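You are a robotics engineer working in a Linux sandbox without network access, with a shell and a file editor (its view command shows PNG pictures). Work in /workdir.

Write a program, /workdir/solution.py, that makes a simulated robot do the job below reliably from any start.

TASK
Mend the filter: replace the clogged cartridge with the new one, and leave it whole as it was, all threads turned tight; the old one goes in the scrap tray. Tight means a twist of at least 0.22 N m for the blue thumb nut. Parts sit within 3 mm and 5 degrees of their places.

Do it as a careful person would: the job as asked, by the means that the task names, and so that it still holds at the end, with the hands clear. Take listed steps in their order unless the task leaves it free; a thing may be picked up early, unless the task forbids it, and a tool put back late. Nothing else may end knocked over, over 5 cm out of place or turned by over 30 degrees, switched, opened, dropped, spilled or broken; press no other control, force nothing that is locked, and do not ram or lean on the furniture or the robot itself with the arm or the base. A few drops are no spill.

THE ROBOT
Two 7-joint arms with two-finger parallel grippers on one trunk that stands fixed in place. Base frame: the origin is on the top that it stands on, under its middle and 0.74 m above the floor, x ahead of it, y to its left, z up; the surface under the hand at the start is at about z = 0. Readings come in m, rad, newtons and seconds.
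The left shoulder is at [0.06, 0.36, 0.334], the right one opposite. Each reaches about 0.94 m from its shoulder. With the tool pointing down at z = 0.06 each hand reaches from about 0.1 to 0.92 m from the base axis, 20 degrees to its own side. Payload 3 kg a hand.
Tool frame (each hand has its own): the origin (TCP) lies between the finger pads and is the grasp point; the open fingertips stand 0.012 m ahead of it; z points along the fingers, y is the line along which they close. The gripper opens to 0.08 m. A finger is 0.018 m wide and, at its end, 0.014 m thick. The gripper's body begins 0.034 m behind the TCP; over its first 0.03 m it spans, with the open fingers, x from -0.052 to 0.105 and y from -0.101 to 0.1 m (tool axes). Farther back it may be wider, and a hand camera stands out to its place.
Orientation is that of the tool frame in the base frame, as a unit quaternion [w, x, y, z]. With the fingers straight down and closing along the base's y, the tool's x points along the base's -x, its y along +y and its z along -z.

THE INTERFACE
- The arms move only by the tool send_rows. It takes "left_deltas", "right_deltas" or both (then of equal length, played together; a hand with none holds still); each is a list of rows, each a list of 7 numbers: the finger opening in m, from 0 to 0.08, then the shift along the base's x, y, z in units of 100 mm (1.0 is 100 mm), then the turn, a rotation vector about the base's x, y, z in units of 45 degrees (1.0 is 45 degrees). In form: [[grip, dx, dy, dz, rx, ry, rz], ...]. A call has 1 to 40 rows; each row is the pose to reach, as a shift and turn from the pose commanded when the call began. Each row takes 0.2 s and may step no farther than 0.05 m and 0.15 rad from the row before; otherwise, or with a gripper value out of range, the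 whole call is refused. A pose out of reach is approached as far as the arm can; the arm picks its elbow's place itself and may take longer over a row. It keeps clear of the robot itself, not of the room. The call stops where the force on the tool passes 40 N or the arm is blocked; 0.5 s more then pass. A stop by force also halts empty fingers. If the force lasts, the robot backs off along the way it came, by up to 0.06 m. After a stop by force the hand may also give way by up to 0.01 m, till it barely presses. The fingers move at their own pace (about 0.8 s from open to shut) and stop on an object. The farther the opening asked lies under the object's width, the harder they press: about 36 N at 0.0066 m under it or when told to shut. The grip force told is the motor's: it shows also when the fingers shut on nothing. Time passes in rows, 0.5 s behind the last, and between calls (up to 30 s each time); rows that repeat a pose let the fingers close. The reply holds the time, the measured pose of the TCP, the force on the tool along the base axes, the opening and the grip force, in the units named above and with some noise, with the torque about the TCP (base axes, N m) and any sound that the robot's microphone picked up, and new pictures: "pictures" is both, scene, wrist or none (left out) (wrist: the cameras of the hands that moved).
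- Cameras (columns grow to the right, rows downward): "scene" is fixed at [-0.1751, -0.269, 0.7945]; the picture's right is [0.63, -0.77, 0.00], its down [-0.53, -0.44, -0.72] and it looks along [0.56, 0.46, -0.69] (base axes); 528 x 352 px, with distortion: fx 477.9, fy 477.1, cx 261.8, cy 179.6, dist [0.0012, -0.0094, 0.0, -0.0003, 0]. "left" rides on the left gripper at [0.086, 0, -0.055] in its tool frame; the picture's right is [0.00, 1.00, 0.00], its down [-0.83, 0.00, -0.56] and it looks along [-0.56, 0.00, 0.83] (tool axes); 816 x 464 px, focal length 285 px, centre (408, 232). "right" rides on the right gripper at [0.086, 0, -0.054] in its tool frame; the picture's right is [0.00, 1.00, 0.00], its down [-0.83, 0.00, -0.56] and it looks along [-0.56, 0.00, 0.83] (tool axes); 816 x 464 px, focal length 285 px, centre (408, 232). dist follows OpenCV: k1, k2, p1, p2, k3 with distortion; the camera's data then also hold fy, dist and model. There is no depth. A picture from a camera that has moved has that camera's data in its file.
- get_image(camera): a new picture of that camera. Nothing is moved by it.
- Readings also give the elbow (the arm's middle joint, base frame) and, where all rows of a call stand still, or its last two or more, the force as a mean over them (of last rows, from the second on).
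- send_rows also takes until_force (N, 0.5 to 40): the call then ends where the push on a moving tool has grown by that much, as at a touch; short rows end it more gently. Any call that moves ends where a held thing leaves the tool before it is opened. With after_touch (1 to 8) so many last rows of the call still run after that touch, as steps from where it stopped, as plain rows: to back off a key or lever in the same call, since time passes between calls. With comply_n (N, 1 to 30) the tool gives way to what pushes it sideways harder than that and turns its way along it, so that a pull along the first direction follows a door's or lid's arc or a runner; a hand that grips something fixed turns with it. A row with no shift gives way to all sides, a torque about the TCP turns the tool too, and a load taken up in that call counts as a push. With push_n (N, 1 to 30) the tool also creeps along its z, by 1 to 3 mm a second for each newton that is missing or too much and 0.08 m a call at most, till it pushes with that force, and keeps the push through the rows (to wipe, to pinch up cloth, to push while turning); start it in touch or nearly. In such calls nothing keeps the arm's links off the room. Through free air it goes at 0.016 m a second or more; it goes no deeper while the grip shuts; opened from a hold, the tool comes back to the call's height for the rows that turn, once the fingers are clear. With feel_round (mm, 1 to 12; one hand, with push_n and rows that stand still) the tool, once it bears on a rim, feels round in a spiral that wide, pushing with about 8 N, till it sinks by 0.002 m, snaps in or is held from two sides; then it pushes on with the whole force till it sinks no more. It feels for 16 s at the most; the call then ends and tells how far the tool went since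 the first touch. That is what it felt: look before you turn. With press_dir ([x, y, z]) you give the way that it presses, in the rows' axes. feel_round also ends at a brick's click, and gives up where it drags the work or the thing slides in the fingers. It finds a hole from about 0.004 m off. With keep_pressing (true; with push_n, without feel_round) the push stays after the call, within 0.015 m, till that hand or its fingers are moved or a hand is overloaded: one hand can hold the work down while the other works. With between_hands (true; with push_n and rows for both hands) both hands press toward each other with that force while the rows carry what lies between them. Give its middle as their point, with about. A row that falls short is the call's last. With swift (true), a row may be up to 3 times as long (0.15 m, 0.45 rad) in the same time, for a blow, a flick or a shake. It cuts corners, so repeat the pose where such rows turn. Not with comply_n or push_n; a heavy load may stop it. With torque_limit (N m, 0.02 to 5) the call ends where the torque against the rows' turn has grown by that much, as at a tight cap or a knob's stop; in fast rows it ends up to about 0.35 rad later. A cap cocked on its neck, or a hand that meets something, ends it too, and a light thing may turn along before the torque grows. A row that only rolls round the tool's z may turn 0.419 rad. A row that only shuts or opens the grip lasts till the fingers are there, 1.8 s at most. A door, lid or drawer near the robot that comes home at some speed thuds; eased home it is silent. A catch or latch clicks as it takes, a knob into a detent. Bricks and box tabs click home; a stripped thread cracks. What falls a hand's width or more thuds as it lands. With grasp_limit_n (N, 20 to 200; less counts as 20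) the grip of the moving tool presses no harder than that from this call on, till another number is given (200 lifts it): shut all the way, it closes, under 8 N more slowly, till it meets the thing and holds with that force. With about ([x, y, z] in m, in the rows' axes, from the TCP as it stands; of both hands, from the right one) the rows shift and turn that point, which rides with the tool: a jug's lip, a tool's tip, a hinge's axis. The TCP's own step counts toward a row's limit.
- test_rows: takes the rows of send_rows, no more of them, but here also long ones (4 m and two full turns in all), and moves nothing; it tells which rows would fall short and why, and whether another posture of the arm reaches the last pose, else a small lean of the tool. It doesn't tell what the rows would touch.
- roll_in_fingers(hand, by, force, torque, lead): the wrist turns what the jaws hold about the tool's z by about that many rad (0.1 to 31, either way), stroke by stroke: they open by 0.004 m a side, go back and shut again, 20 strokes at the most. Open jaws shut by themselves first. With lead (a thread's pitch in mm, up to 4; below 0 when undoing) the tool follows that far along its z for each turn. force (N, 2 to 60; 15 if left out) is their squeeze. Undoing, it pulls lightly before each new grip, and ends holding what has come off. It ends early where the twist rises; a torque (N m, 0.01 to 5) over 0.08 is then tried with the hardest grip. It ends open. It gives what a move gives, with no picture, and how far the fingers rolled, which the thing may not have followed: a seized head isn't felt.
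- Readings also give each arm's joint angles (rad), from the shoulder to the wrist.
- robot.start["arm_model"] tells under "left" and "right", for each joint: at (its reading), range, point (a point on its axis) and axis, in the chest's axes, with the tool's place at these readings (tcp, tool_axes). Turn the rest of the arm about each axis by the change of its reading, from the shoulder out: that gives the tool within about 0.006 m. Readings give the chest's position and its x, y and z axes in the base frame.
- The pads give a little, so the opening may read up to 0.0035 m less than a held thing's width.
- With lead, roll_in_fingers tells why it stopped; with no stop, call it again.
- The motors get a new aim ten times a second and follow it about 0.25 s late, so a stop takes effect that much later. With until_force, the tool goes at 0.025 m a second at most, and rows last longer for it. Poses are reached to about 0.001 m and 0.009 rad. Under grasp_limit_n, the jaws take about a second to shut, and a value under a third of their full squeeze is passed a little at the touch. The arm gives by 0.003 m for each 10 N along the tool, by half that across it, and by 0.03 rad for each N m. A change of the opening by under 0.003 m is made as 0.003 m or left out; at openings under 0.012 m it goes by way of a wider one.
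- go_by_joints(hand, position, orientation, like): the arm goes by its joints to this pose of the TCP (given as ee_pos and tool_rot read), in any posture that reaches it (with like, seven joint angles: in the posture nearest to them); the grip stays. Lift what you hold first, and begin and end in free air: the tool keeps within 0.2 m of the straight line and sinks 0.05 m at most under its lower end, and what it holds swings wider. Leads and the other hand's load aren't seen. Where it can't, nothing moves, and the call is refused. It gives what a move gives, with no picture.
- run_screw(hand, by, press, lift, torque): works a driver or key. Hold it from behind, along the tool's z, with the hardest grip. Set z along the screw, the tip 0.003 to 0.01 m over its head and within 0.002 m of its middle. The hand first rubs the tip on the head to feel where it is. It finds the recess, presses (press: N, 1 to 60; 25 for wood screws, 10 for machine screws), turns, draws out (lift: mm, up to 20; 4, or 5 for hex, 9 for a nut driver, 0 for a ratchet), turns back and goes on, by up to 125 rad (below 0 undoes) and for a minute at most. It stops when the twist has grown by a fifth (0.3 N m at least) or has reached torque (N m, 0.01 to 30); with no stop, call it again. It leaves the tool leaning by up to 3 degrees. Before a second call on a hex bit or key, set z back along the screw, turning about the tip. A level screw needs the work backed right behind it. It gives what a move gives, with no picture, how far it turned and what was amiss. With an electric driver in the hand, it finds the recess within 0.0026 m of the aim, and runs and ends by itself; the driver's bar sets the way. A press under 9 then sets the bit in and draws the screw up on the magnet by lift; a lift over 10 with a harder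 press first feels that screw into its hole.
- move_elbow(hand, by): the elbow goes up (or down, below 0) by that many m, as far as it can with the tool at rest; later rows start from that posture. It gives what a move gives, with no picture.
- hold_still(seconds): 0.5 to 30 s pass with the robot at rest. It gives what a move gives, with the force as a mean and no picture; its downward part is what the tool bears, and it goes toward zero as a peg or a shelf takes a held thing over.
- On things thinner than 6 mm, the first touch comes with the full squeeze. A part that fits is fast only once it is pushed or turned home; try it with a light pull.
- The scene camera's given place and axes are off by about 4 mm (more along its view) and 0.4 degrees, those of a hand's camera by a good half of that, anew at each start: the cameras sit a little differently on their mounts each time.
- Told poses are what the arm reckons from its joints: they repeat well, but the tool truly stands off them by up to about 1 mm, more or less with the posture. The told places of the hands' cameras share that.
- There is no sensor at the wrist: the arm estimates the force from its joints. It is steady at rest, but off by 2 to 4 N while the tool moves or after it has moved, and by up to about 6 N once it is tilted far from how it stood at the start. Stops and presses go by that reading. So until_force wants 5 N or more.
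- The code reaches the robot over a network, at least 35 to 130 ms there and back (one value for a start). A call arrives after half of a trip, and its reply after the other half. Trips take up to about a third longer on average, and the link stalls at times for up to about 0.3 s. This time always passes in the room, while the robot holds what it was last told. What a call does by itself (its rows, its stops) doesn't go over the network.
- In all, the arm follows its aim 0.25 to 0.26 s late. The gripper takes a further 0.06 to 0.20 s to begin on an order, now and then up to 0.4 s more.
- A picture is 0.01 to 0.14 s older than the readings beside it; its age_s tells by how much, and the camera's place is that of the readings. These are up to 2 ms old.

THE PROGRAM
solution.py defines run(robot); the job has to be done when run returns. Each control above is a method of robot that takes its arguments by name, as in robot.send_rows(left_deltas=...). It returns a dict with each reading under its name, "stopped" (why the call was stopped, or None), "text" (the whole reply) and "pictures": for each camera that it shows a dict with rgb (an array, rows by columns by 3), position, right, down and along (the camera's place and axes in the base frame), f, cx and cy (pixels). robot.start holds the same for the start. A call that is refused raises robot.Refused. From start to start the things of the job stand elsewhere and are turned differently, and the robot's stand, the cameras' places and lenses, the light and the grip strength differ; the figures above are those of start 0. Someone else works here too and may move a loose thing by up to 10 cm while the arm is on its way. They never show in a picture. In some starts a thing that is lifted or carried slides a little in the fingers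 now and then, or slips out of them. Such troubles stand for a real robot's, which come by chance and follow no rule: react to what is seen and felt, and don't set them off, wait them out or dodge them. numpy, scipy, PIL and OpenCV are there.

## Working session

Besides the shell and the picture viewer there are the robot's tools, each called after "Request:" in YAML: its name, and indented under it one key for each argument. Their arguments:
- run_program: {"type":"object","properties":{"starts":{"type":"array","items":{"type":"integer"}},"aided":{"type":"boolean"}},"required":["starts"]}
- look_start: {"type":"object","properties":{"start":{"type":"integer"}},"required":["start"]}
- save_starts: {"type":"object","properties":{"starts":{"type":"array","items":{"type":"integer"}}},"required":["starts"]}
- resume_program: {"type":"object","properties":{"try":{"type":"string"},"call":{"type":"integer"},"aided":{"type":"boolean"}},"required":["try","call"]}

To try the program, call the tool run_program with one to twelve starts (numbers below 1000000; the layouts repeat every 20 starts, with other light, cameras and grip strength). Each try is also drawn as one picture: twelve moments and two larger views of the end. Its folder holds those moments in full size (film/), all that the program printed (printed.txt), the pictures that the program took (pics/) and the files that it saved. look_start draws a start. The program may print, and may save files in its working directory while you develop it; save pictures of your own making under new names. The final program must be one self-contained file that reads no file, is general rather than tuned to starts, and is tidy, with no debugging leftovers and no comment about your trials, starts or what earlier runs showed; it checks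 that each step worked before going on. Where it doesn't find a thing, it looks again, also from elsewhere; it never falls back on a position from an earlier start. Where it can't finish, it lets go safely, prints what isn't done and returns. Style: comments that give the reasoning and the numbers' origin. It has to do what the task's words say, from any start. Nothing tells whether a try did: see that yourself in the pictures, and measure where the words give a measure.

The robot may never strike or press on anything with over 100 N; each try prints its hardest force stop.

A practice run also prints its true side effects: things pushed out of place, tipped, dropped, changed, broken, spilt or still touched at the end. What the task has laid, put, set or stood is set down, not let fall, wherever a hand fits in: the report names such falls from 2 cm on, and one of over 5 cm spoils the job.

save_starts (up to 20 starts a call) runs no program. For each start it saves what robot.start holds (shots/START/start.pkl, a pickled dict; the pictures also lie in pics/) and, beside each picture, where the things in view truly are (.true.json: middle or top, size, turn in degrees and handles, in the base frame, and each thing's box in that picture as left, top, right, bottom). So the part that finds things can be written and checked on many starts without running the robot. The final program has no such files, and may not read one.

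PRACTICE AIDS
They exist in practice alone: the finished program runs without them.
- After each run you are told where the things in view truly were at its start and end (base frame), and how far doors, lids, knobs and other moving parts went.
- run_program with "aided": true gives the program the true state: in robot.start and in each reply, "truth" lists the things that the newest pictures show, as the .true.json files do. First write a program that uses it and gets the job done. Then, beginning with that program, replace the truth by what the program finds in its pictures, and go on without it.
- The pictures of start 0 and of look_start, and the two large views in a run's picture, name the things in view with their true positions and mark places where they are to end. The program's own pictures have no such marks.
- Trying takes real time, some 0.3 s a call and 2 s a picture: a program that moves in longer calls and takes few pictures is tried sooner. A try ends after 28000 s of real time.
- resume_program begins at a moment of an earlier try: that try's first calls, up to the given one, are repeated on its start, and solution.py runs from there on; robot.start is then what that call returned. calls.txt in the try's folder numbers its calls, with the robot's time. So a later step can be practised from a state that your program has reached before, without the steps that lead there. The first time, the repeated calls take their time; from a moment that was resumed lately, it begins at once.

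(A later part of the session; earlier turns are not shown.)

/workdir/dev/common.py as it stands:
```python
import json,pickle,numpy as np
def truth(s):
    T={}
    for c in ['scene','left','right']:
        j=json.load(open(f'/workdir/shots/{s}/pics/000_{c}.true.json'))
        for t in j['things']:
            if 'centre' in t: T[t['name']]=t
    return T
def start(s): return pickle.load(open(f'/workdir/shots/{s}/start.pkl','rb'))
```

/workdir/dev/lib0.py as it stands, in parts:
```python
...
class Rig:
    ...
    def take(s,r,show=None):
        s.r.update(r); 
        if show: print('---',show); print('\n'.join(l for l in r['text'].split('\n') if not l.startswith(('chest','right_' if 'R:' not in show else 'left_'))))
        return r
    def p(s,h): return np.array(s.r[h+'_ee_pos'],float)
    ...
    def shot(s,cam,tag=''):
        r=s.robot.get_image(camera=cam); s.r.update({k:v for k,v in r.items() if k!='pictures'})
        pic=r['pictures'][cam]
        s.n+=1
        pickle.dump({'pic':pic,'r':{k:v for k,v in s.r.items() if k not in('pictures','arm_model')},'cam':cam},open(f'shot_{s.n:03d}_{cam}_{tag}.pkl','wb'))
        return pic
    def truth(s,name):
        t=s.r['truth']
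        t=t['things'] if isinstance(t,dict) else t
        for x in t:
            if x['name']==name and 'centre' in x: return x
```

View /workdir/runs/002_start0/film.png

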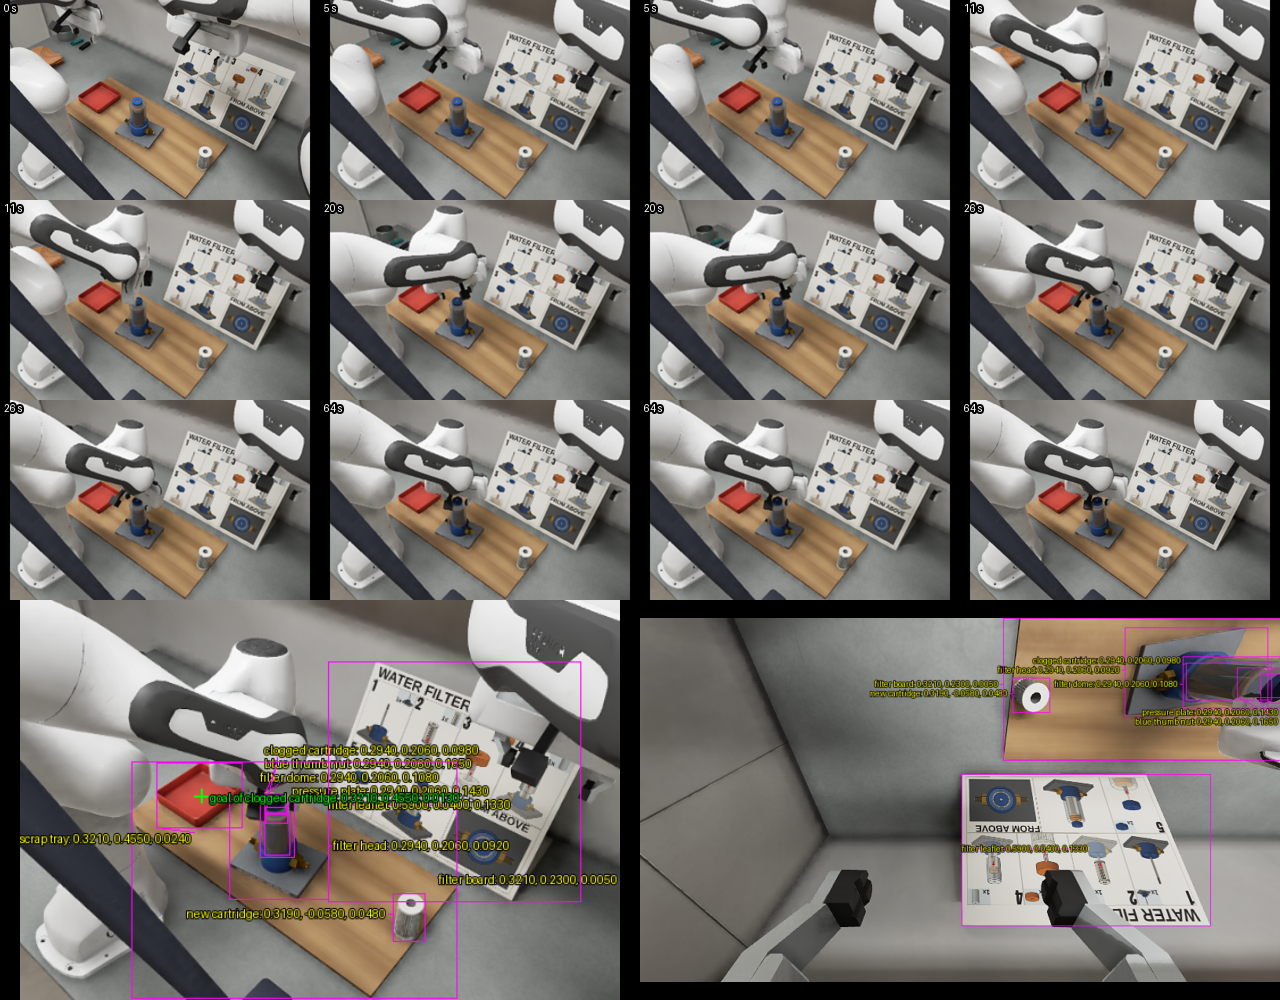

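```bash
cd /workdir && cat >> dev/common.py <<'E'
import glob,os
from PIL import Image, ImageDraw
def montage(ims,cols,out,scale=1):
    ims=[Image.fromarray(i) if isinstance(i,np.ndarray) else i for i in ims]
    w=int(max(i.size[0] for i in ims)*scale); h=int(max(i.size[1] for i in ims)*scale)
    rows=(len(ims)+cols-1)//cols
    M=Image.new('RGB',(w*cols,h*rows))
    for k,i in enumerate(ims): M.paste(i.resize((int(i.size[0]*scale),int(i.size[1]*scale)),Image.LANCZOS),((k%cols)*w,(k//cols)*h))
    M.save(out)
def shots(run,pat='*'):
    return [dict(pickle.load(open(f,'rb')),name=os.path.basename(f)) for f in sorted(glob.glob(f'/workdir/runs/{run}*/shot_{pat}.pkl'))]
def label(rgb,t):
    im=Image.fromarray(np.ascontiguousarray(rgb)); ImageDraw.Draw(im).text((3,3),t,fill=(255,255,0)); return im
E
python3 -c "
import sys; sys.path.insert(0,'dev')
from common import *
S=shots('002')
montage([label(s['pic']['rgb'],s['name']) for s in S[:8]],2,'dev/a.png')
for s in S: print(s['name'],s['pic']['position'],s['r']['left_ee_pos'],s['pic']['along'])
"
```

```text
shot_001_left_above.pkl [0.208  0.2057 0.3541] [0.2939, 0.2056, 0.2994] [ 0.5645  0.0027 -0.8255]
shot_002_left_yaw0.pkl [0.2092 0.207  0.2646] [0.2945, 0.2066, 0.2097] [ 0.5583 -0.0036 -0.8296]
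shot_003_left_yaw-60.pkl [0.2509 0.2807 0.2647] [0.294, 0.2064, 0.2099] [ 0.2819 -0.4853 -0.8277]
shot_004_left_yaw-120.pkl [0.3365 0.2815 0.2649] [0.2947, 0.2067, 0.2102] [-0.2748 -0.4895 -0.8276]
shot_005_left_yaw60.pkl [0.2512 0.132  0.2643] [0.2944, 0.2061, 0.2099] [ 0.2816  0.4907 -0.8246]
shot_006_left_atnut.pkl [0.2081 0.2058 0.2244] [0.2939, 0.2058, 0.17] [ 0.5641 -0.0014 -0.8257]
shot_007_left_shut.pkl [0.2083 0.2061 0.2245] [0.2939, 0.2063, 0.1699] [ 0.5632  0.0013 -0.8263]
shot_008_left_undo.pkl [0.2186 0.1652 0.2245] [0.294, 0.2058, 0.17] [ 0.4958  0.2662 -0.8266]
shot_009_left_roll1.pkl [0.2198 0.1661 0.2251] [0.2955, 0.2065, 0.1709] [ 0.4978  0.2661 -0.8256]
```

View /workdir/dev/a.png

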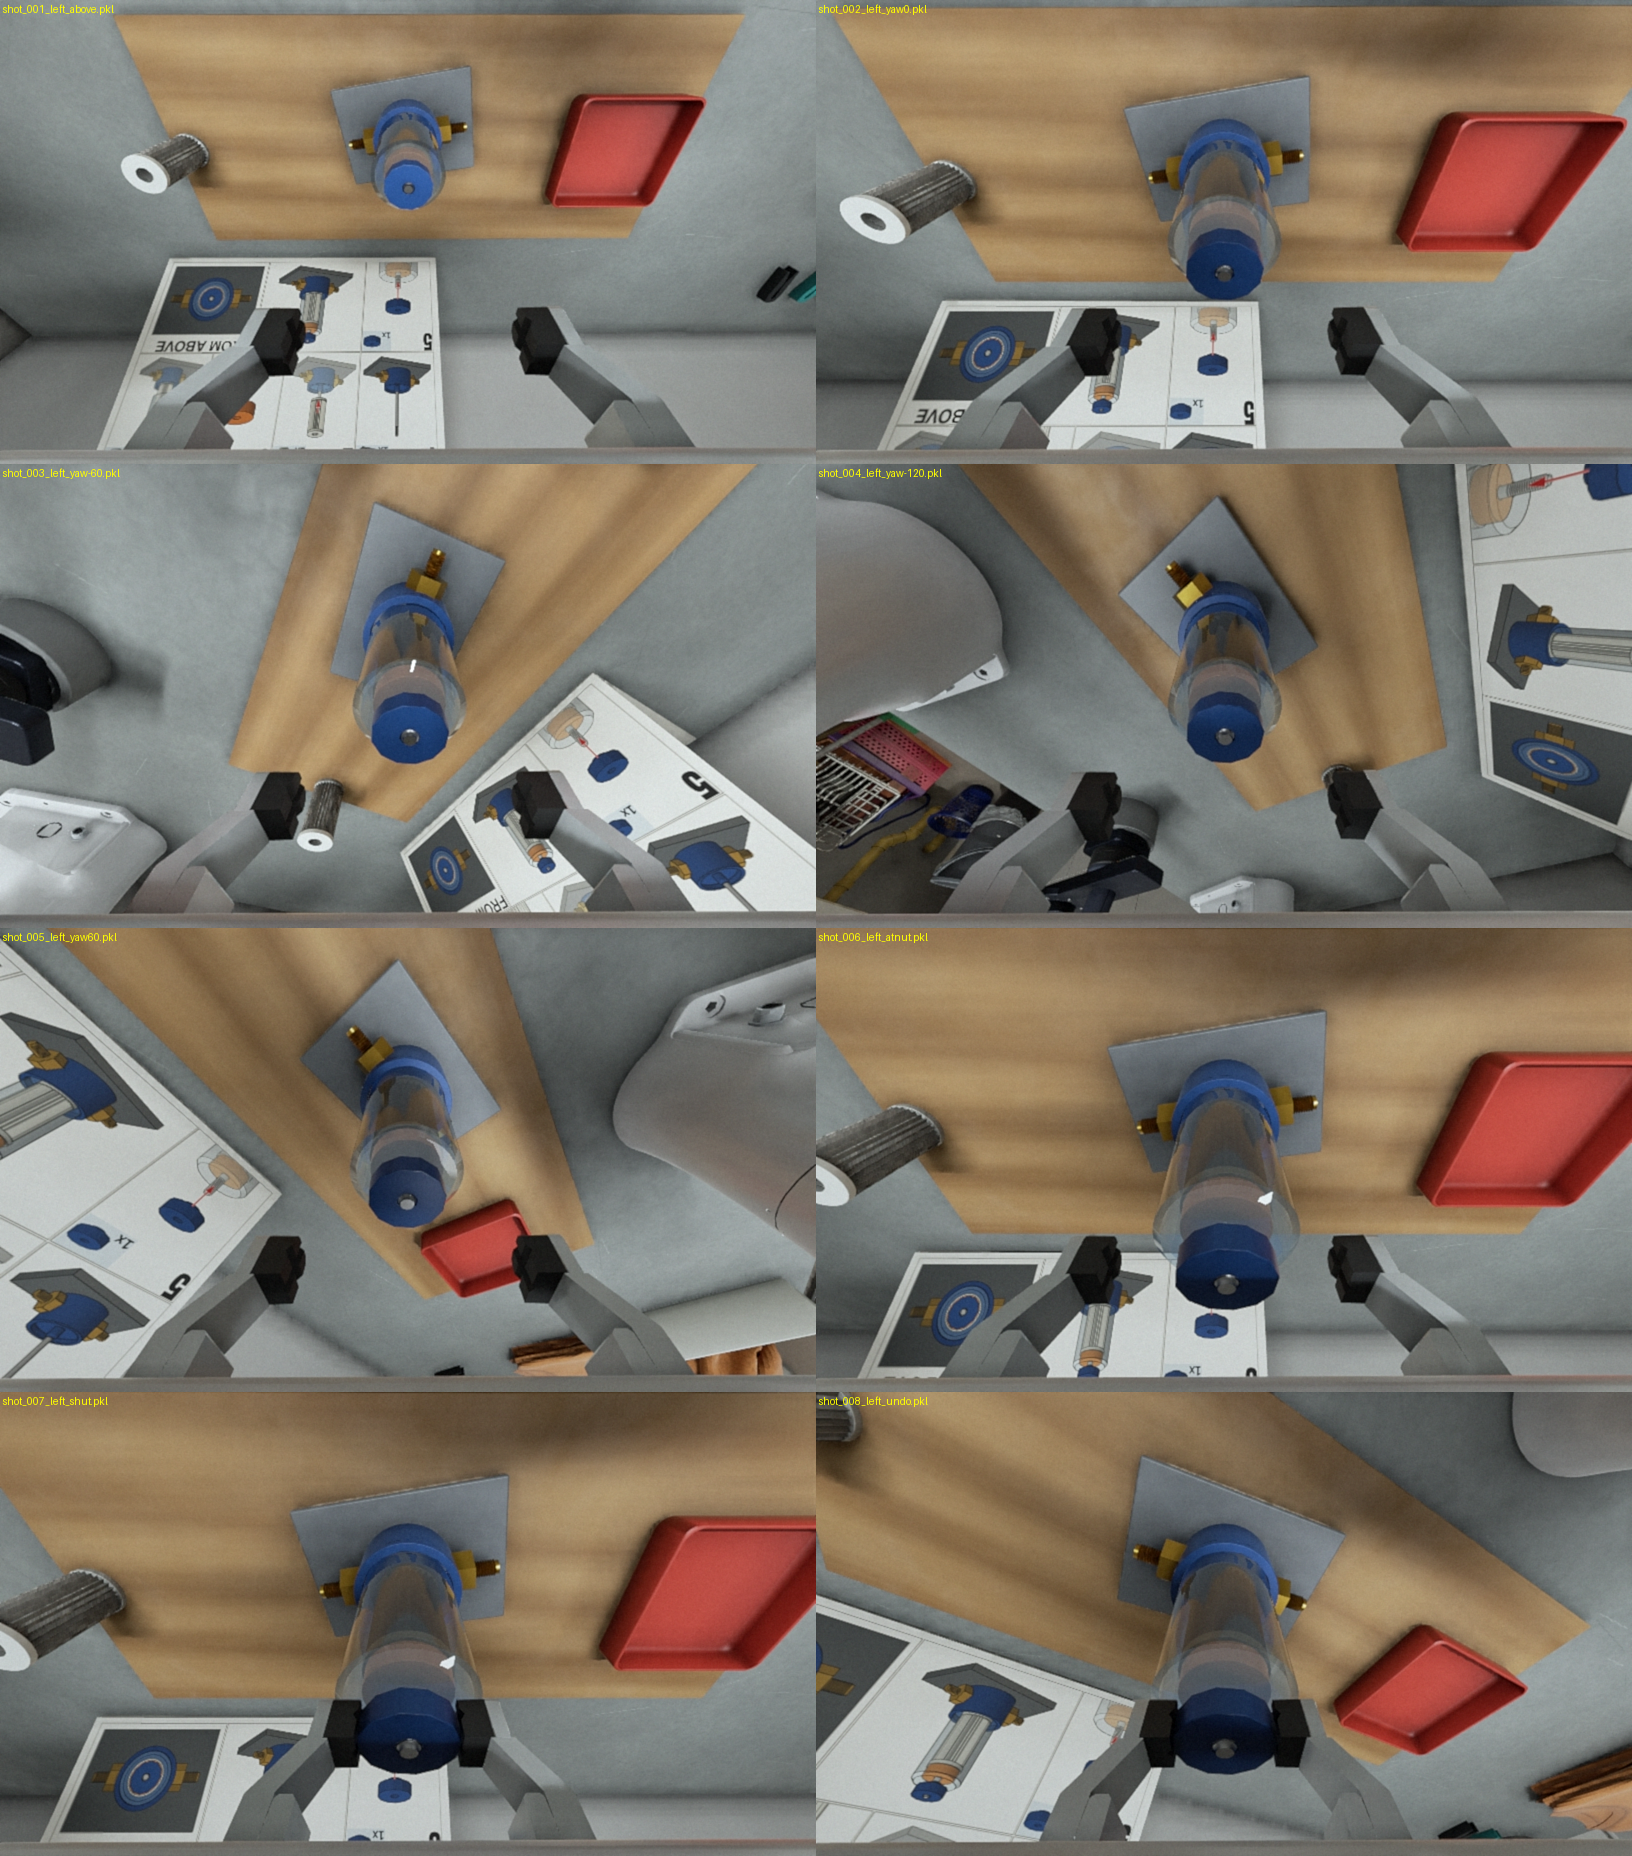

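```bash
cd /workdir && cat >> dev/common.py <<'E'
def ray(pic,u,v):
    return np.array(pic['along'])+np.array(pic['right'])*(u-pic['cx'])/pic['f']+np.array(pic['down'])*(v-pic['cy'])/pic['f']
def onz(pic,u,v,z):
    d=ray(pic,u,v); p=np.array(pic['position']); return p+d*(z-p[2])/d[2]
def proj(pic,P):
    d=np.asarray(P,float)-np.array(pic['position']); w=d@np.array(pic['along'])
    return np.stack([pic['cx']+pic['f']*(d@np.array(pic['right']))/w,pic['cy']+pic['f']*(d@np.array(pic['down']))/w],-1)
import cv2
def ortho(pic,z,x0,x1,y0,y1,res):
    xs=np.arange(x1,x0,-res); ys=np.arange(y1,y0,-res)
    X,Y=np.meshgrid(xs,ys,indexing='ij'); P=np.stack([X,Y,np.full_like(X,z)],-1)
    uv=proj(pic,P).astype(np.float32); w=(P-pic['position'])@pic['along']; uv[w<=0]=-10
    return cv2.remap(pic['rgb'],uv[...,0]-.5,uv[...,1]-.5,cv2.INTER_LINEAR)
E
python3 -c "
import sys; sys.path.insert(0,'dev')
from common import *
ims=[]
for s in range(20):
    d=start(s)
    o=ortho(d['pictures']['right'],0,0,1.0,-1.0,0.6,0.003).copy()
    for y in np.arange(-1,.61,.2): cv2.line(o,(int((.6-y)/.003),0),(int((.6-y)/.003),12),(255,0,0),1)
    for x in np.arange(0,1.01,.2): cv2.line(o,(0,int((1-x)/.003)),(12,int((1-x)/.003)),(255,0,0),1)
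    ims.append(label(o,str(s)))
    print(s,'Rel',d['right_elbow'],'Lel',d['left_elbow'],d['right_joint angles'],d['left_joint angles'], d['arm_model']['left']['point'][0],d['arm_model']['right']['point'][0],d['chest position'])
montage(ims,4,'dev/a.png')
"
```

```text
0 Rel [0.0331, -0.3629, 0.6599] Lel [-0.191, 0.418, 0.5352] [0.714, -0.318, 0.19, 2.183, 0.061, 1.272, 0.876] [0.126, -1.147, -0.325, 2.868, -0.298, 1.405, 0.04] [0.06, 0.36, 0.0] [0.06, -0.36, 0.0] [0.0002, -0.0001, 0.334]
1 Rel [0.0099, -0.4179, 0.6509] Lel [-0.0619, 0.368, 0.6368] [0.742, -0.489, -0.108, 2.346, -0.052, 1.285, 0.661] [0.138, -0.635, 0.108, 2.487, 0.066, 1.285, 0.206] [0.06, 0.36, 0.0] [0.06, -0.36, 0.0] [0.0001, -0.0001, 0.3338]
2 Rel [-0.0731, -0.4032, 0.629] Lel [0.017, 0.391, 0.656] [0.372, -0.695, 0.098, 2.449, 0.063, 1.384, 0.435] [0.641, -0.417, 0.014, 2.255, 0.005, 1.304, 0.651] [0.06, 0.36, 0.0] [0.06, -0.36, 0.0] [-0.0001, 0.0001, 0.3341]
3 Rel [0.126, -0.305, 0.649] Lel [-0.0829, 0.3562, 0.6281] [0.614, 0.01, 0.082, 2.025, -0.002, 1.105, 0.696] [-0.056, -0.707, -0.042, 2.555, -0.028, 1.293, -0.08] [0.06, 0.36, 0.0] [0.06, -0.36, 0.0] [-0.0001, -0.0001, 0.334]
4 Rel [0.033, -0.3601, 0.659] Lel [0.096, 0.3642, 0.659] [0.525, -0.325, 0.161, 2.304, 0.056, 1.159, 0.654] [-0.117, -0.145, 0.003, 2.211, 0.0, 1.075, -0.113] [0.06, 0.36, 0.0] [0.06, -0.36, 0.0] [-0.0001, 0.0, 0.3341]
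5 Rel [-0.069, -0.392, 0.6322] Lel [-0.077, 0.3959, 0.6281] [0.33, -0.672, 0.141, 2.423, 0.089, 1.388, 0.424] [0.332, -0.702, 0.131, 2.505, 0.086, 1.335, 0.412] [0.06, 0.36, 0.0] [0.06, -0.36, 0.0] [0.0001, -0.0, 0.3341]
6 Rel [0.171, -0.336, 0.6398] Lel [0.034, 0.353, 0.6591] [0.145, 0.099, 0.094, 1.904, -0.01, 1.138, 0.243] [0.291, -0.323, 0.173, 2.307, 0.059, 1.152, 0.433] [0.06, 0.36, 0.0] [0.06, -0.36, 0.0] [-0.0002, 0.0001, 0.3343]
7 Rel [0.1629, -0.3461, 0.644] Lel [-0.0329, 0.4321, 0.6391] [0.084, 0.068, 0.059, 1.97, -0.005, 1.103, 0.145] [0.616, -0.623, -0.061, 2.452, -0.037, 1.311, 0.574] [0.06, 0.36, 0.0] [0.06, -0.36, 0.0] [0.0001, 0.0001, 0.3339]
8 Rel [-0.0051, -0.43, 0.6461] Lel [-0.0319, 0.354, 0.6482] [0.717, -0.55, -0.12, 2.443, -0.066, 1.243, 0.637] [0.113, -0.531, 0.197, 2.47, 0.106, 1.197, 0.246] [0.06, 0.36, 0.0] [0.06, -0.36, 0.0] [-0.0001, -0.0, 0.334]
9 Rel [0.1498, -0.314, 0.6451] Lel [0.057, 0.3601, 0.661] [0.401, 0.059, 0.084, 1.927, -0.005, 1.154, 0.487] [-0.108, -0.265, -0.003, 2.264, -0.002, 1.147, -0.113] [0.06, 0.36, 0.0] [0.06, -0.36, 0.0] [0.0001, 0.0001, 0.334]
10 Rel [0.1241, -0.3342, 0.6529] Lel [0.0979, 0.3529, 0.6582] [0.257, -0.044, 0.103, 2.103, 0.005, 1.082, 0.356] [0.038, -0.138, 0.072, 2.211, 0.01, 1.068, 0.105] [0.06, 0.36, 0.0] [0.06, -0.36, 0.0] [-0.0, 0.0001, 0.334]
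11 Rel [-0.0483, -0.4271, 0.6351] Lel [-0.0708, 0.397, 0.6311] [0.545, -0.656, -0.019, 2.464, -0.012, 1.333, 0.531] [0.353, -0.681, 0.126, 2.517, 0.08, 1.306, 0.429] [0.06, 0.36, 0.0] [0.06, -0.36, 0.0] [-0.0, -0.0, 0.3339]
12 Rel [-0.047, -0.359, 0.6433] Lel [0.0011, 0.381, 0.6541] [0.021, -0.588, 0.037, 2.559, 0.023, 1.171, 0.042] [0.501, -0.445, 0.117, 2.258, 0.052, 1.326, 0.595] [0.06, 0.36, 0.0] [0.06, -0.36, 0.0] [-0.0, 0.0002, 0.334]
13 Rel [-0.0829, -0.368, 0.628] Lel [0.161, 0.3, 0.639] [0.105, -0.709, 0.091, 2.564, 0.061, 1.285, 0.154] [0.445, 0.112, 0.131, 1.852, -0.016, 1.178, 0.579] [0.06, 0.36, 0.0] [0.06, -0.36, 0.0] [-0.0003, 0.0, 0.3338]
14 Rel [0.145, -0.3529, 0.6489] Lel [-0.0421, 0.3889, 0.643] [0.059, 0.009, 0.028, 2.033, 0.0, 1.1, 0.086] [0.387, -0.583, 0.141, 2.36, 0.079, 1.36, 0.49] [0.06, 0.36, 0.0] [0.06, -0.36, 0.0] [0.0, 0.0001, 0.334]
15 Rel [0.0048, -0.359, 0.6557] Lel [0.1468, 0.334, 0.648] [0.108, -0.421, 0.087, 2.443, 0.038, 1.119, 0.169] [0.202, 0.026, 0.093, 2.009, -0.003, 1.107, 0.297] [0.06, 0.36, 0.0] [0.06, -0.36, 0.0] [-0.0, 0.0001, 0.334]
16 Rel [0.0561, -0.3489, 0.6601] Lel [0.013, 0.3351, 0.6561] [0.831, -0.237, 0.122, 2.208, 0.031, 1.169, 0.937] [-0.466, -0.421, 0.01, 2.473, 0.005, 1.089, -0.459] [0.06, 0.36, 0.0] [0.06, -0.36, 0.0] [-0.0001, 0.0, 0.3341]
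17 Rel [0.0331, -0.4201, 0.654] Lel [-0.0531, 0.3731, 0.64] [0.88, -0.449, -0.209, 2.354, -0.096, 1.23, 0.721] [0.18, -0.607, 0.091, 2.485, 0.054, 1.262, 0.237] [0.06, 0.36, 0.0] [0.06, -0.36, 0.0] [0.0001, -0.0, 0.3338]
18 Rel [0.1602, -0.3109, 0.6409] Lel [0.0288, 0.359, 0.6591] [0.387, 0.093, 0.086, 1.897, -0.009, 1.152, 0.476] [0.115, -0.347, 0.056, 2.414, 0.023, 1.075, 0.157] [0.06, 0.36, 0.0] [0.06, -0.36, 0.0] [-0.0001, 0.0, 0.334]
19 Rel [0.006, -0.4242, 0.6501] Lel [0.0649, 0.3479, 0.66] [0.745, -0.513, -0.124, 2.409, -0.063, 1.244, 0.656] [0.206, -0.23, 0.133, 2.309, 0.035, 1.061, 0.319] [0.06, 0.36, 0.0] [0.06, -0.36, 0.0] [-0.0, -0.0, 0.3341]
```

View /workdir/dev/a.png

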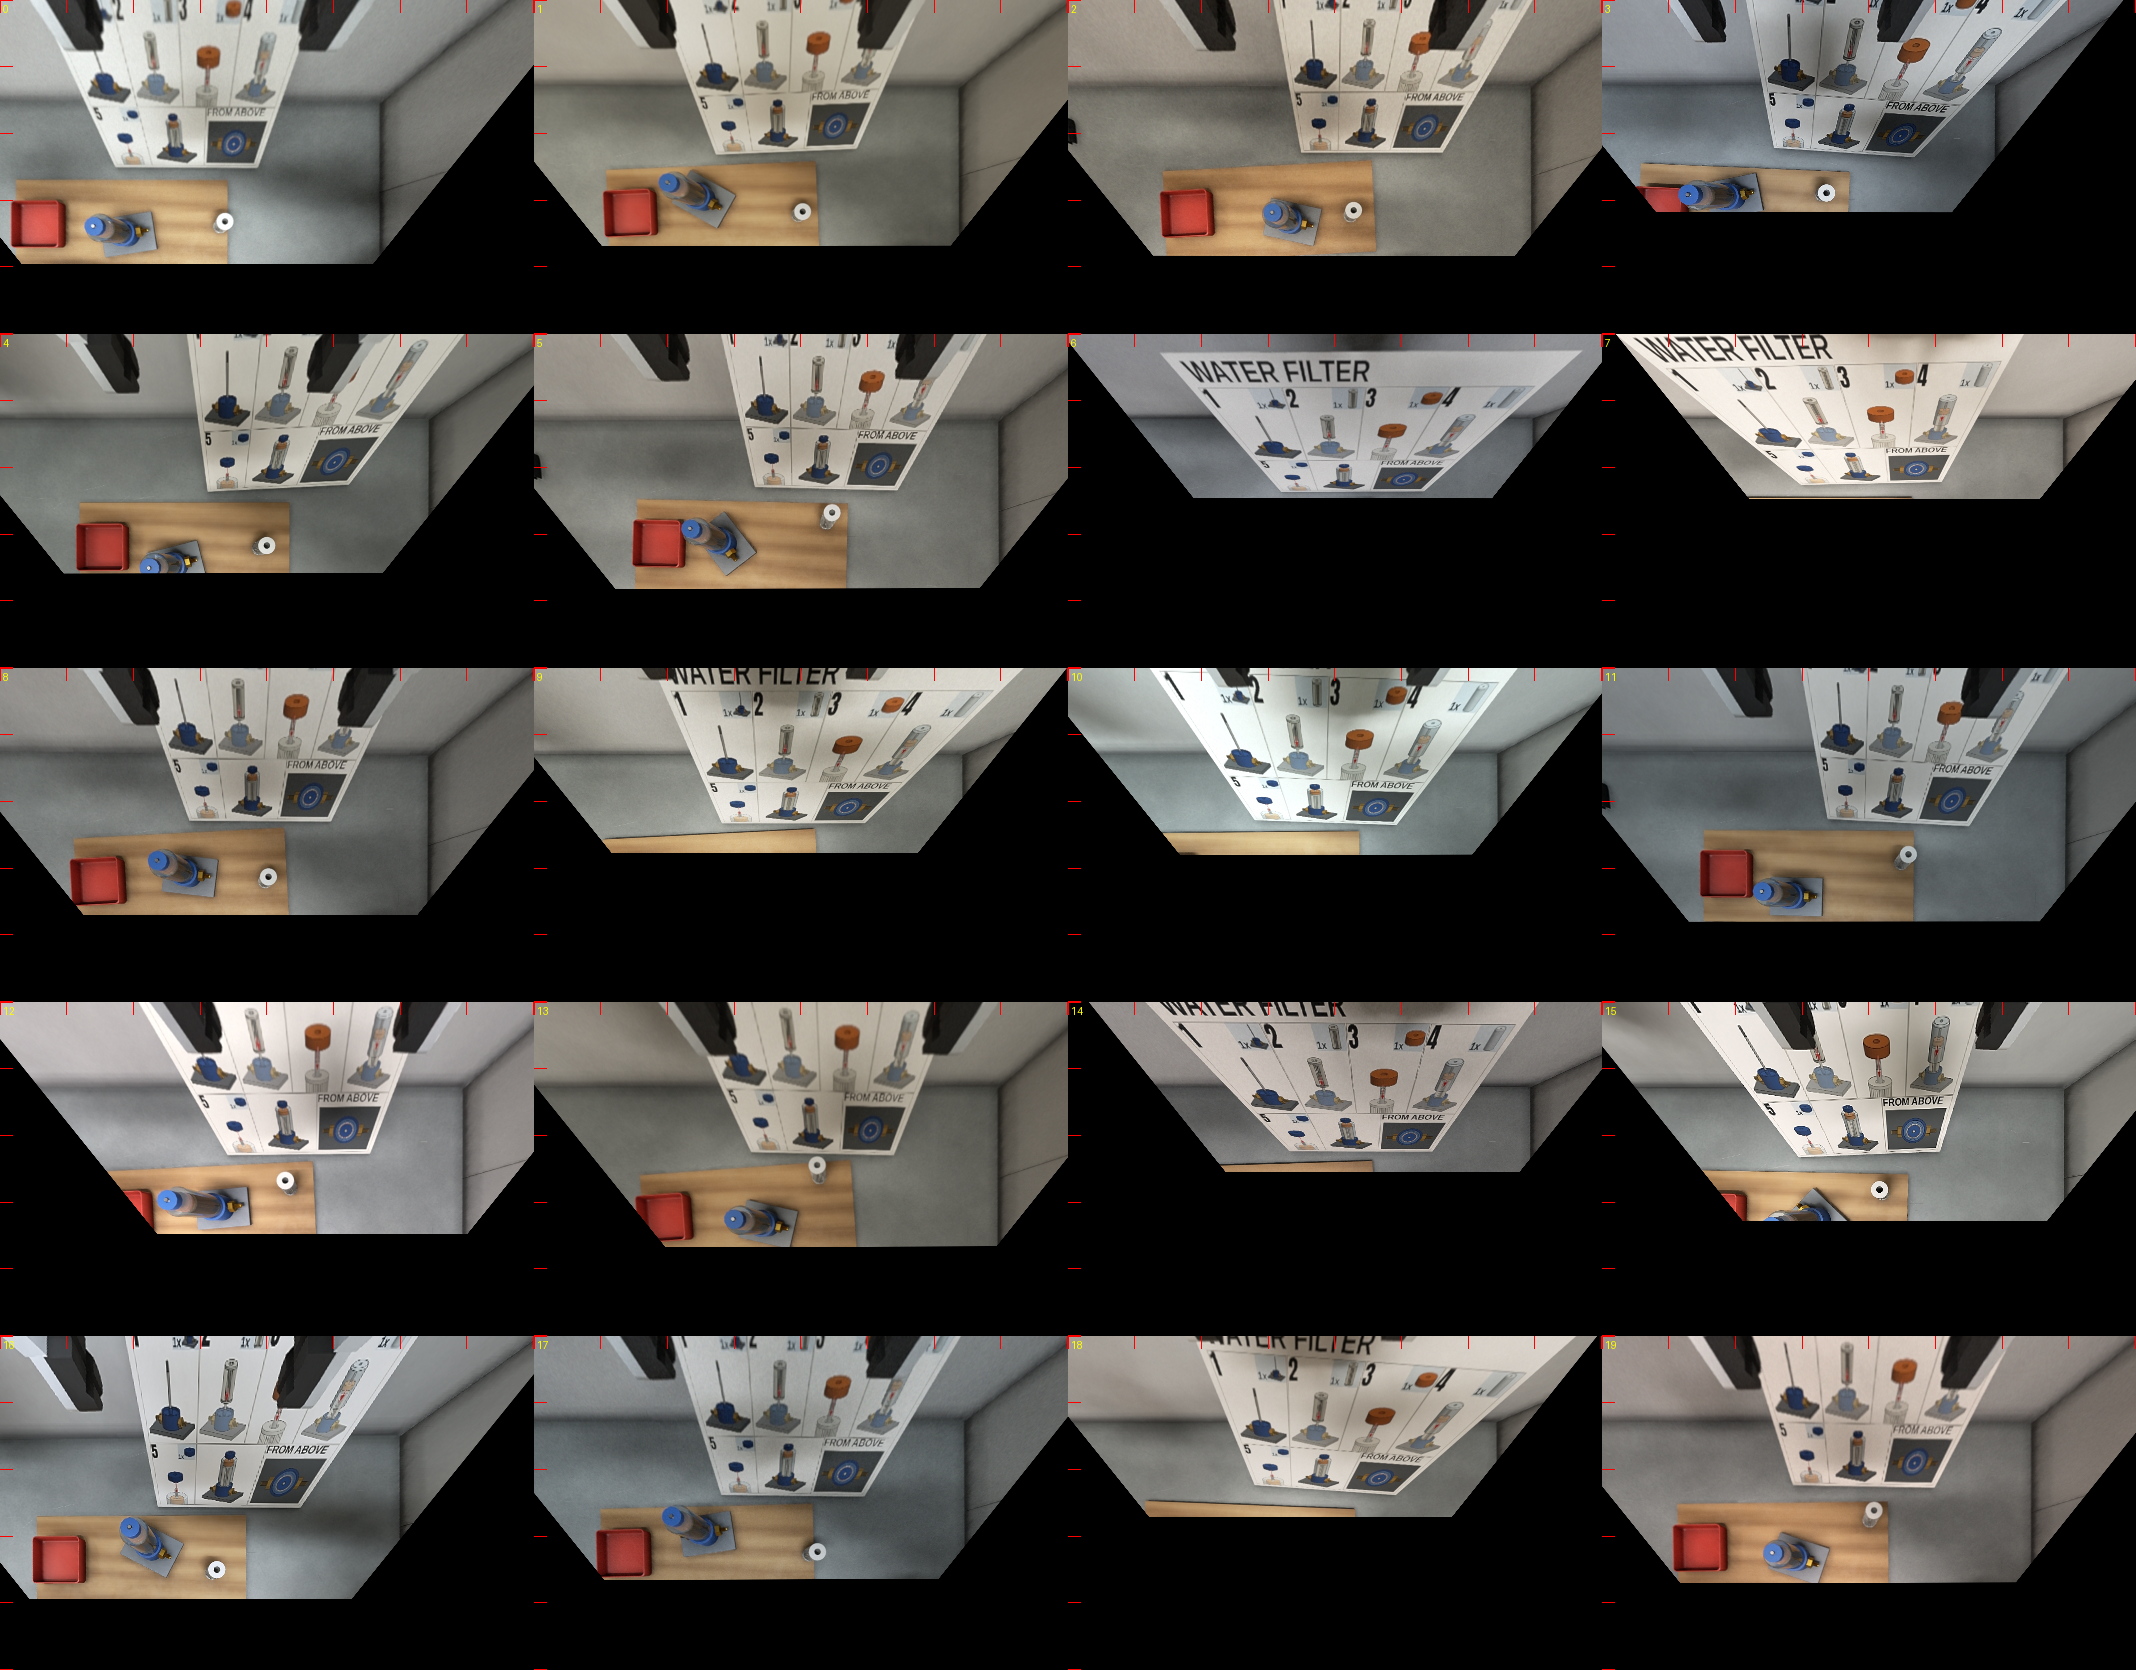

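```bash
cd /workdir && cat > dev/e2.py <<'E'
import time
def run(robot):
    g=Rig(robot)
    for k in range(8):
        t0=time.time()
        r=g.take(robot.roll_in_fingers(hand='left',by=-12.566,force=20,lead=-1.25),'roll')
        print('real',time.time()-t0)
        g.shot('left',f'roll{k}')
        print(g.truth('blue thumb nut'),g.truth('filter head'))
        if g.r['left_grasp_force']>5: break
    g.rows('left',[0,0,.02],step=.005,show='lift')
    g.shot('left','lifted')
    print(g.truth('blue thumb nut'),g.truth('filter head'))
E
cat dev/lib0.py dev/e2.py > solution.py
```

```text
(no output)
```

Request:
resume_program:
  try: "002_start0"
  call: 25
  aided: true

```text
start 0: the program ran to its end; ended at 225 s after 8 calls; force stops 0; side effects: none; picture: runs/003_start0/film.png
truly, at the start (base frame, m): filter head middle [0.294, 0.206, 0.092], turned -81.0 degrees; new cartridge middle [0.319, -0.058, 0.048], turned 34.0 degrees; pressure plate middle [0.294, 0.206, 0.143], turned -81.0 degrees; filter dome middle [0.294, 0.206, 0.108], turned -81.0 degrees; blue thumb nut middle [0.294, 0.206, 0.164], turned -81.0 degrees; clogged cartridge middle [0.294, 0.206, 0.098], turned -81.0 degrees; scrap tray top [0.321, 0.455, 0.013], turned 90.0 degrees; scrap tray middle [0.321, 0.455, 0.024], turned -90.0 degrees; filter board middle [0.321, 0.23, 0.005], turned -90.0 degrees; filter leaflet middle [0.59, 0.04, 0.133], turned -90.0 degrees
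truly, at the end (base frame, m): filter head middle [0.294, 0.206, 0.092], turned -81.0 degrees; new cartridge middle [0.319, -0.058, 0.048], turned 34.0 degrees; pressure plate middle [0.294, 0.206, 0.143], turned -81.0 degrees; filter dome middle [0.294, 0.206, 0.108], turned -81.0 degrees; blue thumb nut middle [0.294, 0.206, 0.171], turned 41.0 degrees; clogged cartridge middle [0.294, 0.206, 0.098], turned -81.0 degrees; scrap tray top [0.321, 0.455, 0.013], turned 90.0 degrees; filter board middle [0.321, 0.23, 0.005], turned -90.0 degrees; scrap tray middle [0.321, 0.455, 0.024], turned -90.0 degrees; filter leaflet middle [0.59, 0.04, 0.133], turned -90.0 degrees
s rolled: -12.566
strokes: 5
real 110.47677993774414
{'name': 'blue thumb nut', 'centre': [0.294, 0.206, 0.168], 'size': [0.036, 0.036, 0.016], 'yaw': -50.0, 'tilt': 0, 'foot_top_z': [0.16, 0.176]} {'name': 'filter head', 'centre': [0.294, 0.206, 0.092], 'size': [0.15, 0.11, 0.165], 'yaw': -81.0, 'tilt': 0, 'foot_top_z': [0.009, 0.174]}
--- roll
t: 190.4
left_ee_pos: [0.2949, 0.2059, 0.1759]
left_tool_rot: [0.009, -0.243, 0.97, 0.005]
left_contact_force: [-0.1, 0.2, -0.3]
left_mean force: [-0.19, 0.17, -0.28]
left_torque: [-0.12, 0.01, 0.08]
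left_gripper_width: 0.0529
left_grasp_force: 0.0
left_joint angles: [-0.199, -0.881, 1.054, 3.011, 0.951, 0.935, 0.44]
left_elbow: [-0.1391, 0.2469, 0.5672]
stops so far: 1
fingers rolled: -12.566
strokes: 5
real 117.6178617477417
{'name': 'blue thumb nut', 'centre': [0.294, 0.206, 0.17], 'size': [0.036, 0.036, 0.016], 'yaw': -40.0, 'tilt': 0, 'foot_top_z': [0.162, 0.178]} {'name': 'filter head', 'centre': [0.294, 0.206, 0.092], 'size': [0.15, 0.11, 0.165], 'yaw': -81.0, 'tilt': 0, 'foot_top_z': [0.009, 0.174]}
--- roll
t: 223.7
left_ee_pos: [0.2944, 0.2056, 0.1815]
left_tool_rot: [-0.007, 0.81, -0.587, 0.001]
left_contact_force: [0.0, -0.5, -0.3]
left_torque: [0.09, -0.09, -0.01]
left_gripper_width: 0.0329
left_grasp_force: 18.2
left_joint angles: [-0.284, -1.025, 1.134, 2.99, 1.049, 1.084, 1.763]
left_elbow: [-0.1611, 0.2172, 0.5279]
stops so far: 1
fingers rolled: -7.679
strokes: 3
stopped: it has come off its thread and is still held
real 63.55702090263367
{'name': 'blue thumb nut', 'centre': [0.294, 0.206, 0.177], 'size': [0.036, 0.036, 0.016], 'yaw': 41.0, 'tilt': 2, 'foot_top_z': [0.168, 0.185]} {'name': 'filter head', 'centre': [0.294, 0.206, 0.092], 'size': [0.15, 0.11, 0.165], 'yaw': -81.0, 'tilt': 0, 'foot_top_z': [0.009, 0.174]}
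--- lift
t: 225.2
left_ee_pos: [0.2942, 0.2062, 0.202]
left_tool_rot: [-0.007, 0.81, -0.587, 0.001]
left_contact_force: [-0.9, -0.5, 0.0]
left_torque: [0.02, -0.08, 0.01]
left_gripper_width: 0.054
left_grasp_force: 0.1
left_joint angles: [-0.267, -1.075, 1.059, 2.978, 0.981, 1.15, 1.782]
left_elbow: [-0.1712, 0.222, 0.5201]
left joints allow a turn about the tool's z of: [5.76, -0.349]
stops so far: 1
{'name': 'blue thumb nut', 'centre': [0.294, 0.206, 0.171], 'size': [0.036, 0.036, 0.016], 'yaw': 41.0, 'tilt': 0, 'foot_top_z': [0.163, 0.179]} {'name': 'filter head', 'centre': [0.294, 0.206, 0.092], 'size': [0.15, 0.11, 0.165], 'yaw': -81.0, 'tilt': 0, 'foot_top_z': [0.009, 0.174]}
```

```bash
cd /workdir; ls runs; cut -c1-330 runs/003*/printed.txt | grep -v -e elbow -e 'joint angles' -e 'stops so'
```

```text
002_start0
003_start0
--- roll
t: 126.3
left_ee_pos: [0.2951, 0.2062, 0.1736]
left_tool_rot: [0.005, -0.244, 0.97, -0.001]
left_contact_force: [-1.3, -0.8, -0.8]
left_mean force: [-1.32, -0.83, -0.65]
left_torque: [0.11, -0.17, 0.09]
left_gripper_width: 0.0536
left_grasp_force: 0.1
fingers rolled: -12.566
strokes: 5
real 110.47677993774414
{'name': 'blue thumb nut', 'centre': [0.294, 0.206, 0.168], 'size': [0.036, 0.036, 0.016], 'yaw': -50.0, 'tilt': 0, 'foot_top_z': [0.16, 0.176]} {'name': 'filter head', 'centre': [0.294, 0.206, 0.092], 'size': [0.15, 0.11, 0.165], 'yaw': -81.0, 'tilt': 0, 'foot_top_z': [0.009, 0.174]}
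--- roll
t: 190.4
left_ee_pos: [0.2949, 0.2059, 0.1759]
left_tool_rot: [0.009, -0.243, 0.97, 0.005]
left_contact_force: [-0.1, 0.2, -0.3]
left_mean force: [-0.19, 0.17, -0.28]
left_torque: [-0.12, 0.01, 0.08]
left_gripper_width: 0.0529
left_grasp_force: 0.0
fingers rolled: -12.566
strokes: 5
real 117.6178617477417
{'name': 'blue thumb nut', 'centre': [0.294, 0.206, 0.17], 'size': [0.036, 0.036, 0.016], 'yaw': -40.0, 'tilt': 0, 'foot_top_z': [0.162, 0.178]} {'name': 'filter head', 'centre': [0.294, 0.206, 0.092], 'size': [0.15, 0.11, 0.165], 'yaw': -81.0, 'tilt': 0, 'foot_top_z': [0.009, 0.174]}
--- roll
t: 223.7
left_ee_pos: [0.2944, 0.2056, 0.1815]
left_tool_rot: [-0.007, 0.81, -0.587, 0.001]
left_contact_force: [0.0, -0.5, -0.3]
left_torque: [0.09, -0.09, -0.01]
left_gripper_width: 0.0329
left_grasp_force: 18.2
fingers rolled: -7.679
strokes: 3
stopped: it has come off its thread and is still held
real 63.55702090263367
{'name': 'blue thumb nut', 'centre': [0.294, 0.206, 0.177], 'size': [0.036, 0.036, 0.016], 'yaw': 41.0, 'tilt': 2, 'foot_top_z': [0.168, 0.185]} {'name': 'filter head', 'centre': [0.294, 0.206, 0.092], 'size': [0.15, 0.11, 0.165], 'yaw': -81.0, 'tilt': 0, 'foot_top_z': [0.009, 0.174]}
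--- lift
t: 225.2
left_ee_pos: [0.2942, 0.2062, 0.202]
left_tool_rot: [-0.007, 0.81, -0.587, 0.001]
left_contact_force: [-0.9, -0.5, 0.0]
left_torque: [0.02, -0.08, 0.01]
left_gripper_width: 0.054
left_grasp_force: 0.1
left joints allow a turn about the tool's z of: [5.76, -0.349]
{'name': 'blue thumb nut', 'centre': [0.294, 0.206, 0.171], 'size': [0.036, 0.036, 0.016], 'yaw': 41.0, 'tilt': 0, 'foot_top_z': [0.163, 0.179]} {'name': 'filter head', 'centre': [0.294, 0.206, 0.092], 'size': [0.15, 0.11, 0.165], 'yaw': -81.0, 'tilt': 0, 'foot_top_z': [0.009, 0.174]}
```

```bash
cd /workdir && cat > dev/lib1.py <<'E'
import numpy as np, pickle, json, time
from scipy.spatial.transform import Rotation as Rot

def quat_R(q): return Rot.from_quat([q[1],q[2],q[3],q[0]]).as_matrix()
DOWN=np.diag([-1.,1.,-1.])
def Rz(a): return Rot.from_euler('z',a,degrees=True).as_matrix()
def ori(yaw=0,tilt=0):
    return Rz(yaw)@Rot.from_euler('y',tilt,degrees=True).as_matrix()@DOWN
T0=time.time()
class Rig:
    def __init__(s,robot):
        s.robot=robot; s.r=dict(robot.start); s.n=0
    def take(s,r):
        s.r.update(r); return r
    def shot(s,cam,tag=''):
        r=s.robot.get_image(camera=cam); s.r.update({k:v for k,v in r.items() if k!='pictures'})
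        pic=r['pictures'][cam]; s.n+=1
        pickle.dump({'pic':pic,'r':{k:v for k,v in s.r.items() if k not in('pictures','arm_model')},'cam':cam},open(f'shot_{s.n:03d}_{cam}_{tag}.pkl','wb'))
        return pic
    def truth(s,name):
        for x in s.r['truth']:
            if x['name']==name and 'centre' in x: return x
    def tell(s,*names):
        for n in names:
            t=s.truth(n)
            print('   TRUTH',n,None if t is None else (t['centre'],t['yaw'],t['tilt'],t['foot_top_z']))
class Arm:
    def __init__(s,g,h):
        s.g=g; s.h=h; s.sync(); s.grip=0.0 if s.get('grasp_force')>5 else min(.08,s.get('gripper_width'))
    def get(s,k): return s.g.r[s.h+'_'+k]
    p=property(lambda s:np.array(s.get('ee_pos'),float))
    R=property(lambda s:quat_R(s.get('tool_rot')))
    F=property(lambda s:np.array(s.get('contact_force'),float))
    q=property(lambda s:np.array(s.get('joint angles'),float))
    def sync(s): s.cp=s.p; s.cR=s.R
    def note(s,tag,r):
        ex=[l for l in r['text'].split('\n') if not l.startswith(('left_','right_','chest','t:','stops so far','left joints','right joints'))]
        print(f"{tag:10s} t={s.g.r['t']:.1f} real={time.time()-T0:.0f} p={s.p} e={np.round((s.p-s.cp)*1000,1)} r={np.round(np.degrees(Rot.from_matrix(s.R@s.cR.T).as_rotvec()),1)} F={s.F} T={s.get('torque')} w={s.get('gripper_width')} gf={s.get('grasp_force')} q4={s.q[3]} q7={s.q[6]}",*ex)
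    def play(s,steps,tag='',**kw):
        rows=[[float(g),*map(float,np.array(d)/.1),*map(float,np.array(rv)/(np.pi/4))] for g,d,rv in steps]
        kw.setdefault('pictures','none')
        r=s.g.take(s.g.robot.send_rows(**{s.h+'_deltas':rows},**kw))
        s.grip=steps[-1][0]
        s.cp=s.cp+np.array(steps[-1][1]); s.cR=Rot.from_rotvec(steps[-1][2]).as_matrix()@s.cR
        s.note(tag,r)
        if r['stopped'] or 'push_n' in kw or 'comply_n' in kw: s.sync()
        return r
    def by(s,d=(0,0,0),rv=(0,0,0),grip=None,step=.03,astep=.12,hold=0,tag='by',**kw):
        g=s.grip if grip is None else grip
        d=np.array(d,float); rv=np.array(rv,float)
        n=int(min(40-hold,max(1,np.ceil(np.linalg.norm(d)/step-1e-6),np.ceil(np.linalg.norm(rv)/astep-1e-6))))
        return s.play([(g,d*min(k,n)/n,rv*min(k,n)/n) for k in range(1,n+1+hold)],tag,**kw)
    def go(s,p=None,R=None,tag='go',**kw):
        p=s.cp if p is None else np.array(p,float); R=s.cR if R is None else R
        return s.by(p-s.cp,Rot.from_matrix(R@s.cR.T).as_rotvec(),tag=tag,**kw)
    def fine(s,p,R=None,tol=.0003,**kw):
        p=np.array(p,float); R=s.cR if R is None else R
        s.go(p,R,hold=2,**kw)
        for k in range(3):
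            if np.linalg.norm(s.p-p)<tol: break
            s.cp=s.p; s.go(p,R,hold=2,tag='fine')
    def roll(s,a,dz=0,astep=.41,tag='roll',**kw):
        return s.by([0,0,dz],-s.cR[:,2]*a,astep=astep,tag=tag,**kw)
    def jaw(s,w,hold=0,**kw): return s.by(grip=w,hold=hold,tag='jaw',**kw)
    def still(s,t=.5):
        r=s.g.take(s.g.robot.hold_still(seconds=t)); s.note('still',r)
E
cat > dev/e3.py <<'E'
NUT,DOME,PLATE,OLD,NEW,HEAD='blue thumb nut','filter dome','pressure plate','clogged cartridge','new cartridge','filter head'
def run(robot):
    g=Rig(robot); L=Arm(g,'left'); Rr=Arm(g,'right')
    c=np.array(g.truth(NUT)['centre']); yaw=g.truth(NUT)['yaw']
    Rr.go([0.52,-0.15,0.37]); print(Rr.get('elbow'))
    Rr.go([0.52,-0.36,0.37]); print(Rr.get('elbow'))
    L.go([c[0],c[1],0.30],ori(0)); L.still(); L.still()
    g.shot('left','above')
    L.go([c[0],c[1],0.20]); L.still(); L.still()
    g.shot('left','y0')
    # to the start of the wrist's range
    q7=L.q[6]
    a=-3.35-q7
    a=np.radians(np.round((np.degrees(a)-yaw)/30)*30+yaw)
    L.roll(a/2); g.shot('left','ymid'); L.roll(a/2); L.still()
    g.shot('left','yend')
    L.fine([c[0],c[1],0.170],grip=.05,step=.015)
    S=np.radians(300)
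    for k in range(9):
        L.jaw(0.0)
        if k==0:
            for i in range(5): L.roll(np.radians(2),tag='crack')
            L.roll(S-np.radians(10))
        else:
            try: L.roll(S,dz=.00104)
            except robot.Refused as e:
                print('refused',e); L.roll(S)
        if k>=5:
            L.by([0,0,.003],tag='pull',hold=1)
            g.shot('left',f'pull{k}'); g.tell(NUT,HEAD)
            if L.F[2]>-5: break
            L.by([0,0,-.003],tag='back')
        L.jaw(.046)
        L.roll(-S)
    L.by([0,0,.025],step=.008)
    g.shot('left','lifted'); g.tell(NUT,HEAD)
    L.roll(-np.radians(60))
    g.shot('left','lifted2'); g.tell(NUT,HEAD)
    g.shot('right','R'); g.shot('scene','S')
E
cat dev/lib1.py dev/e3.py > solution.py
```

```text
(no output)
```

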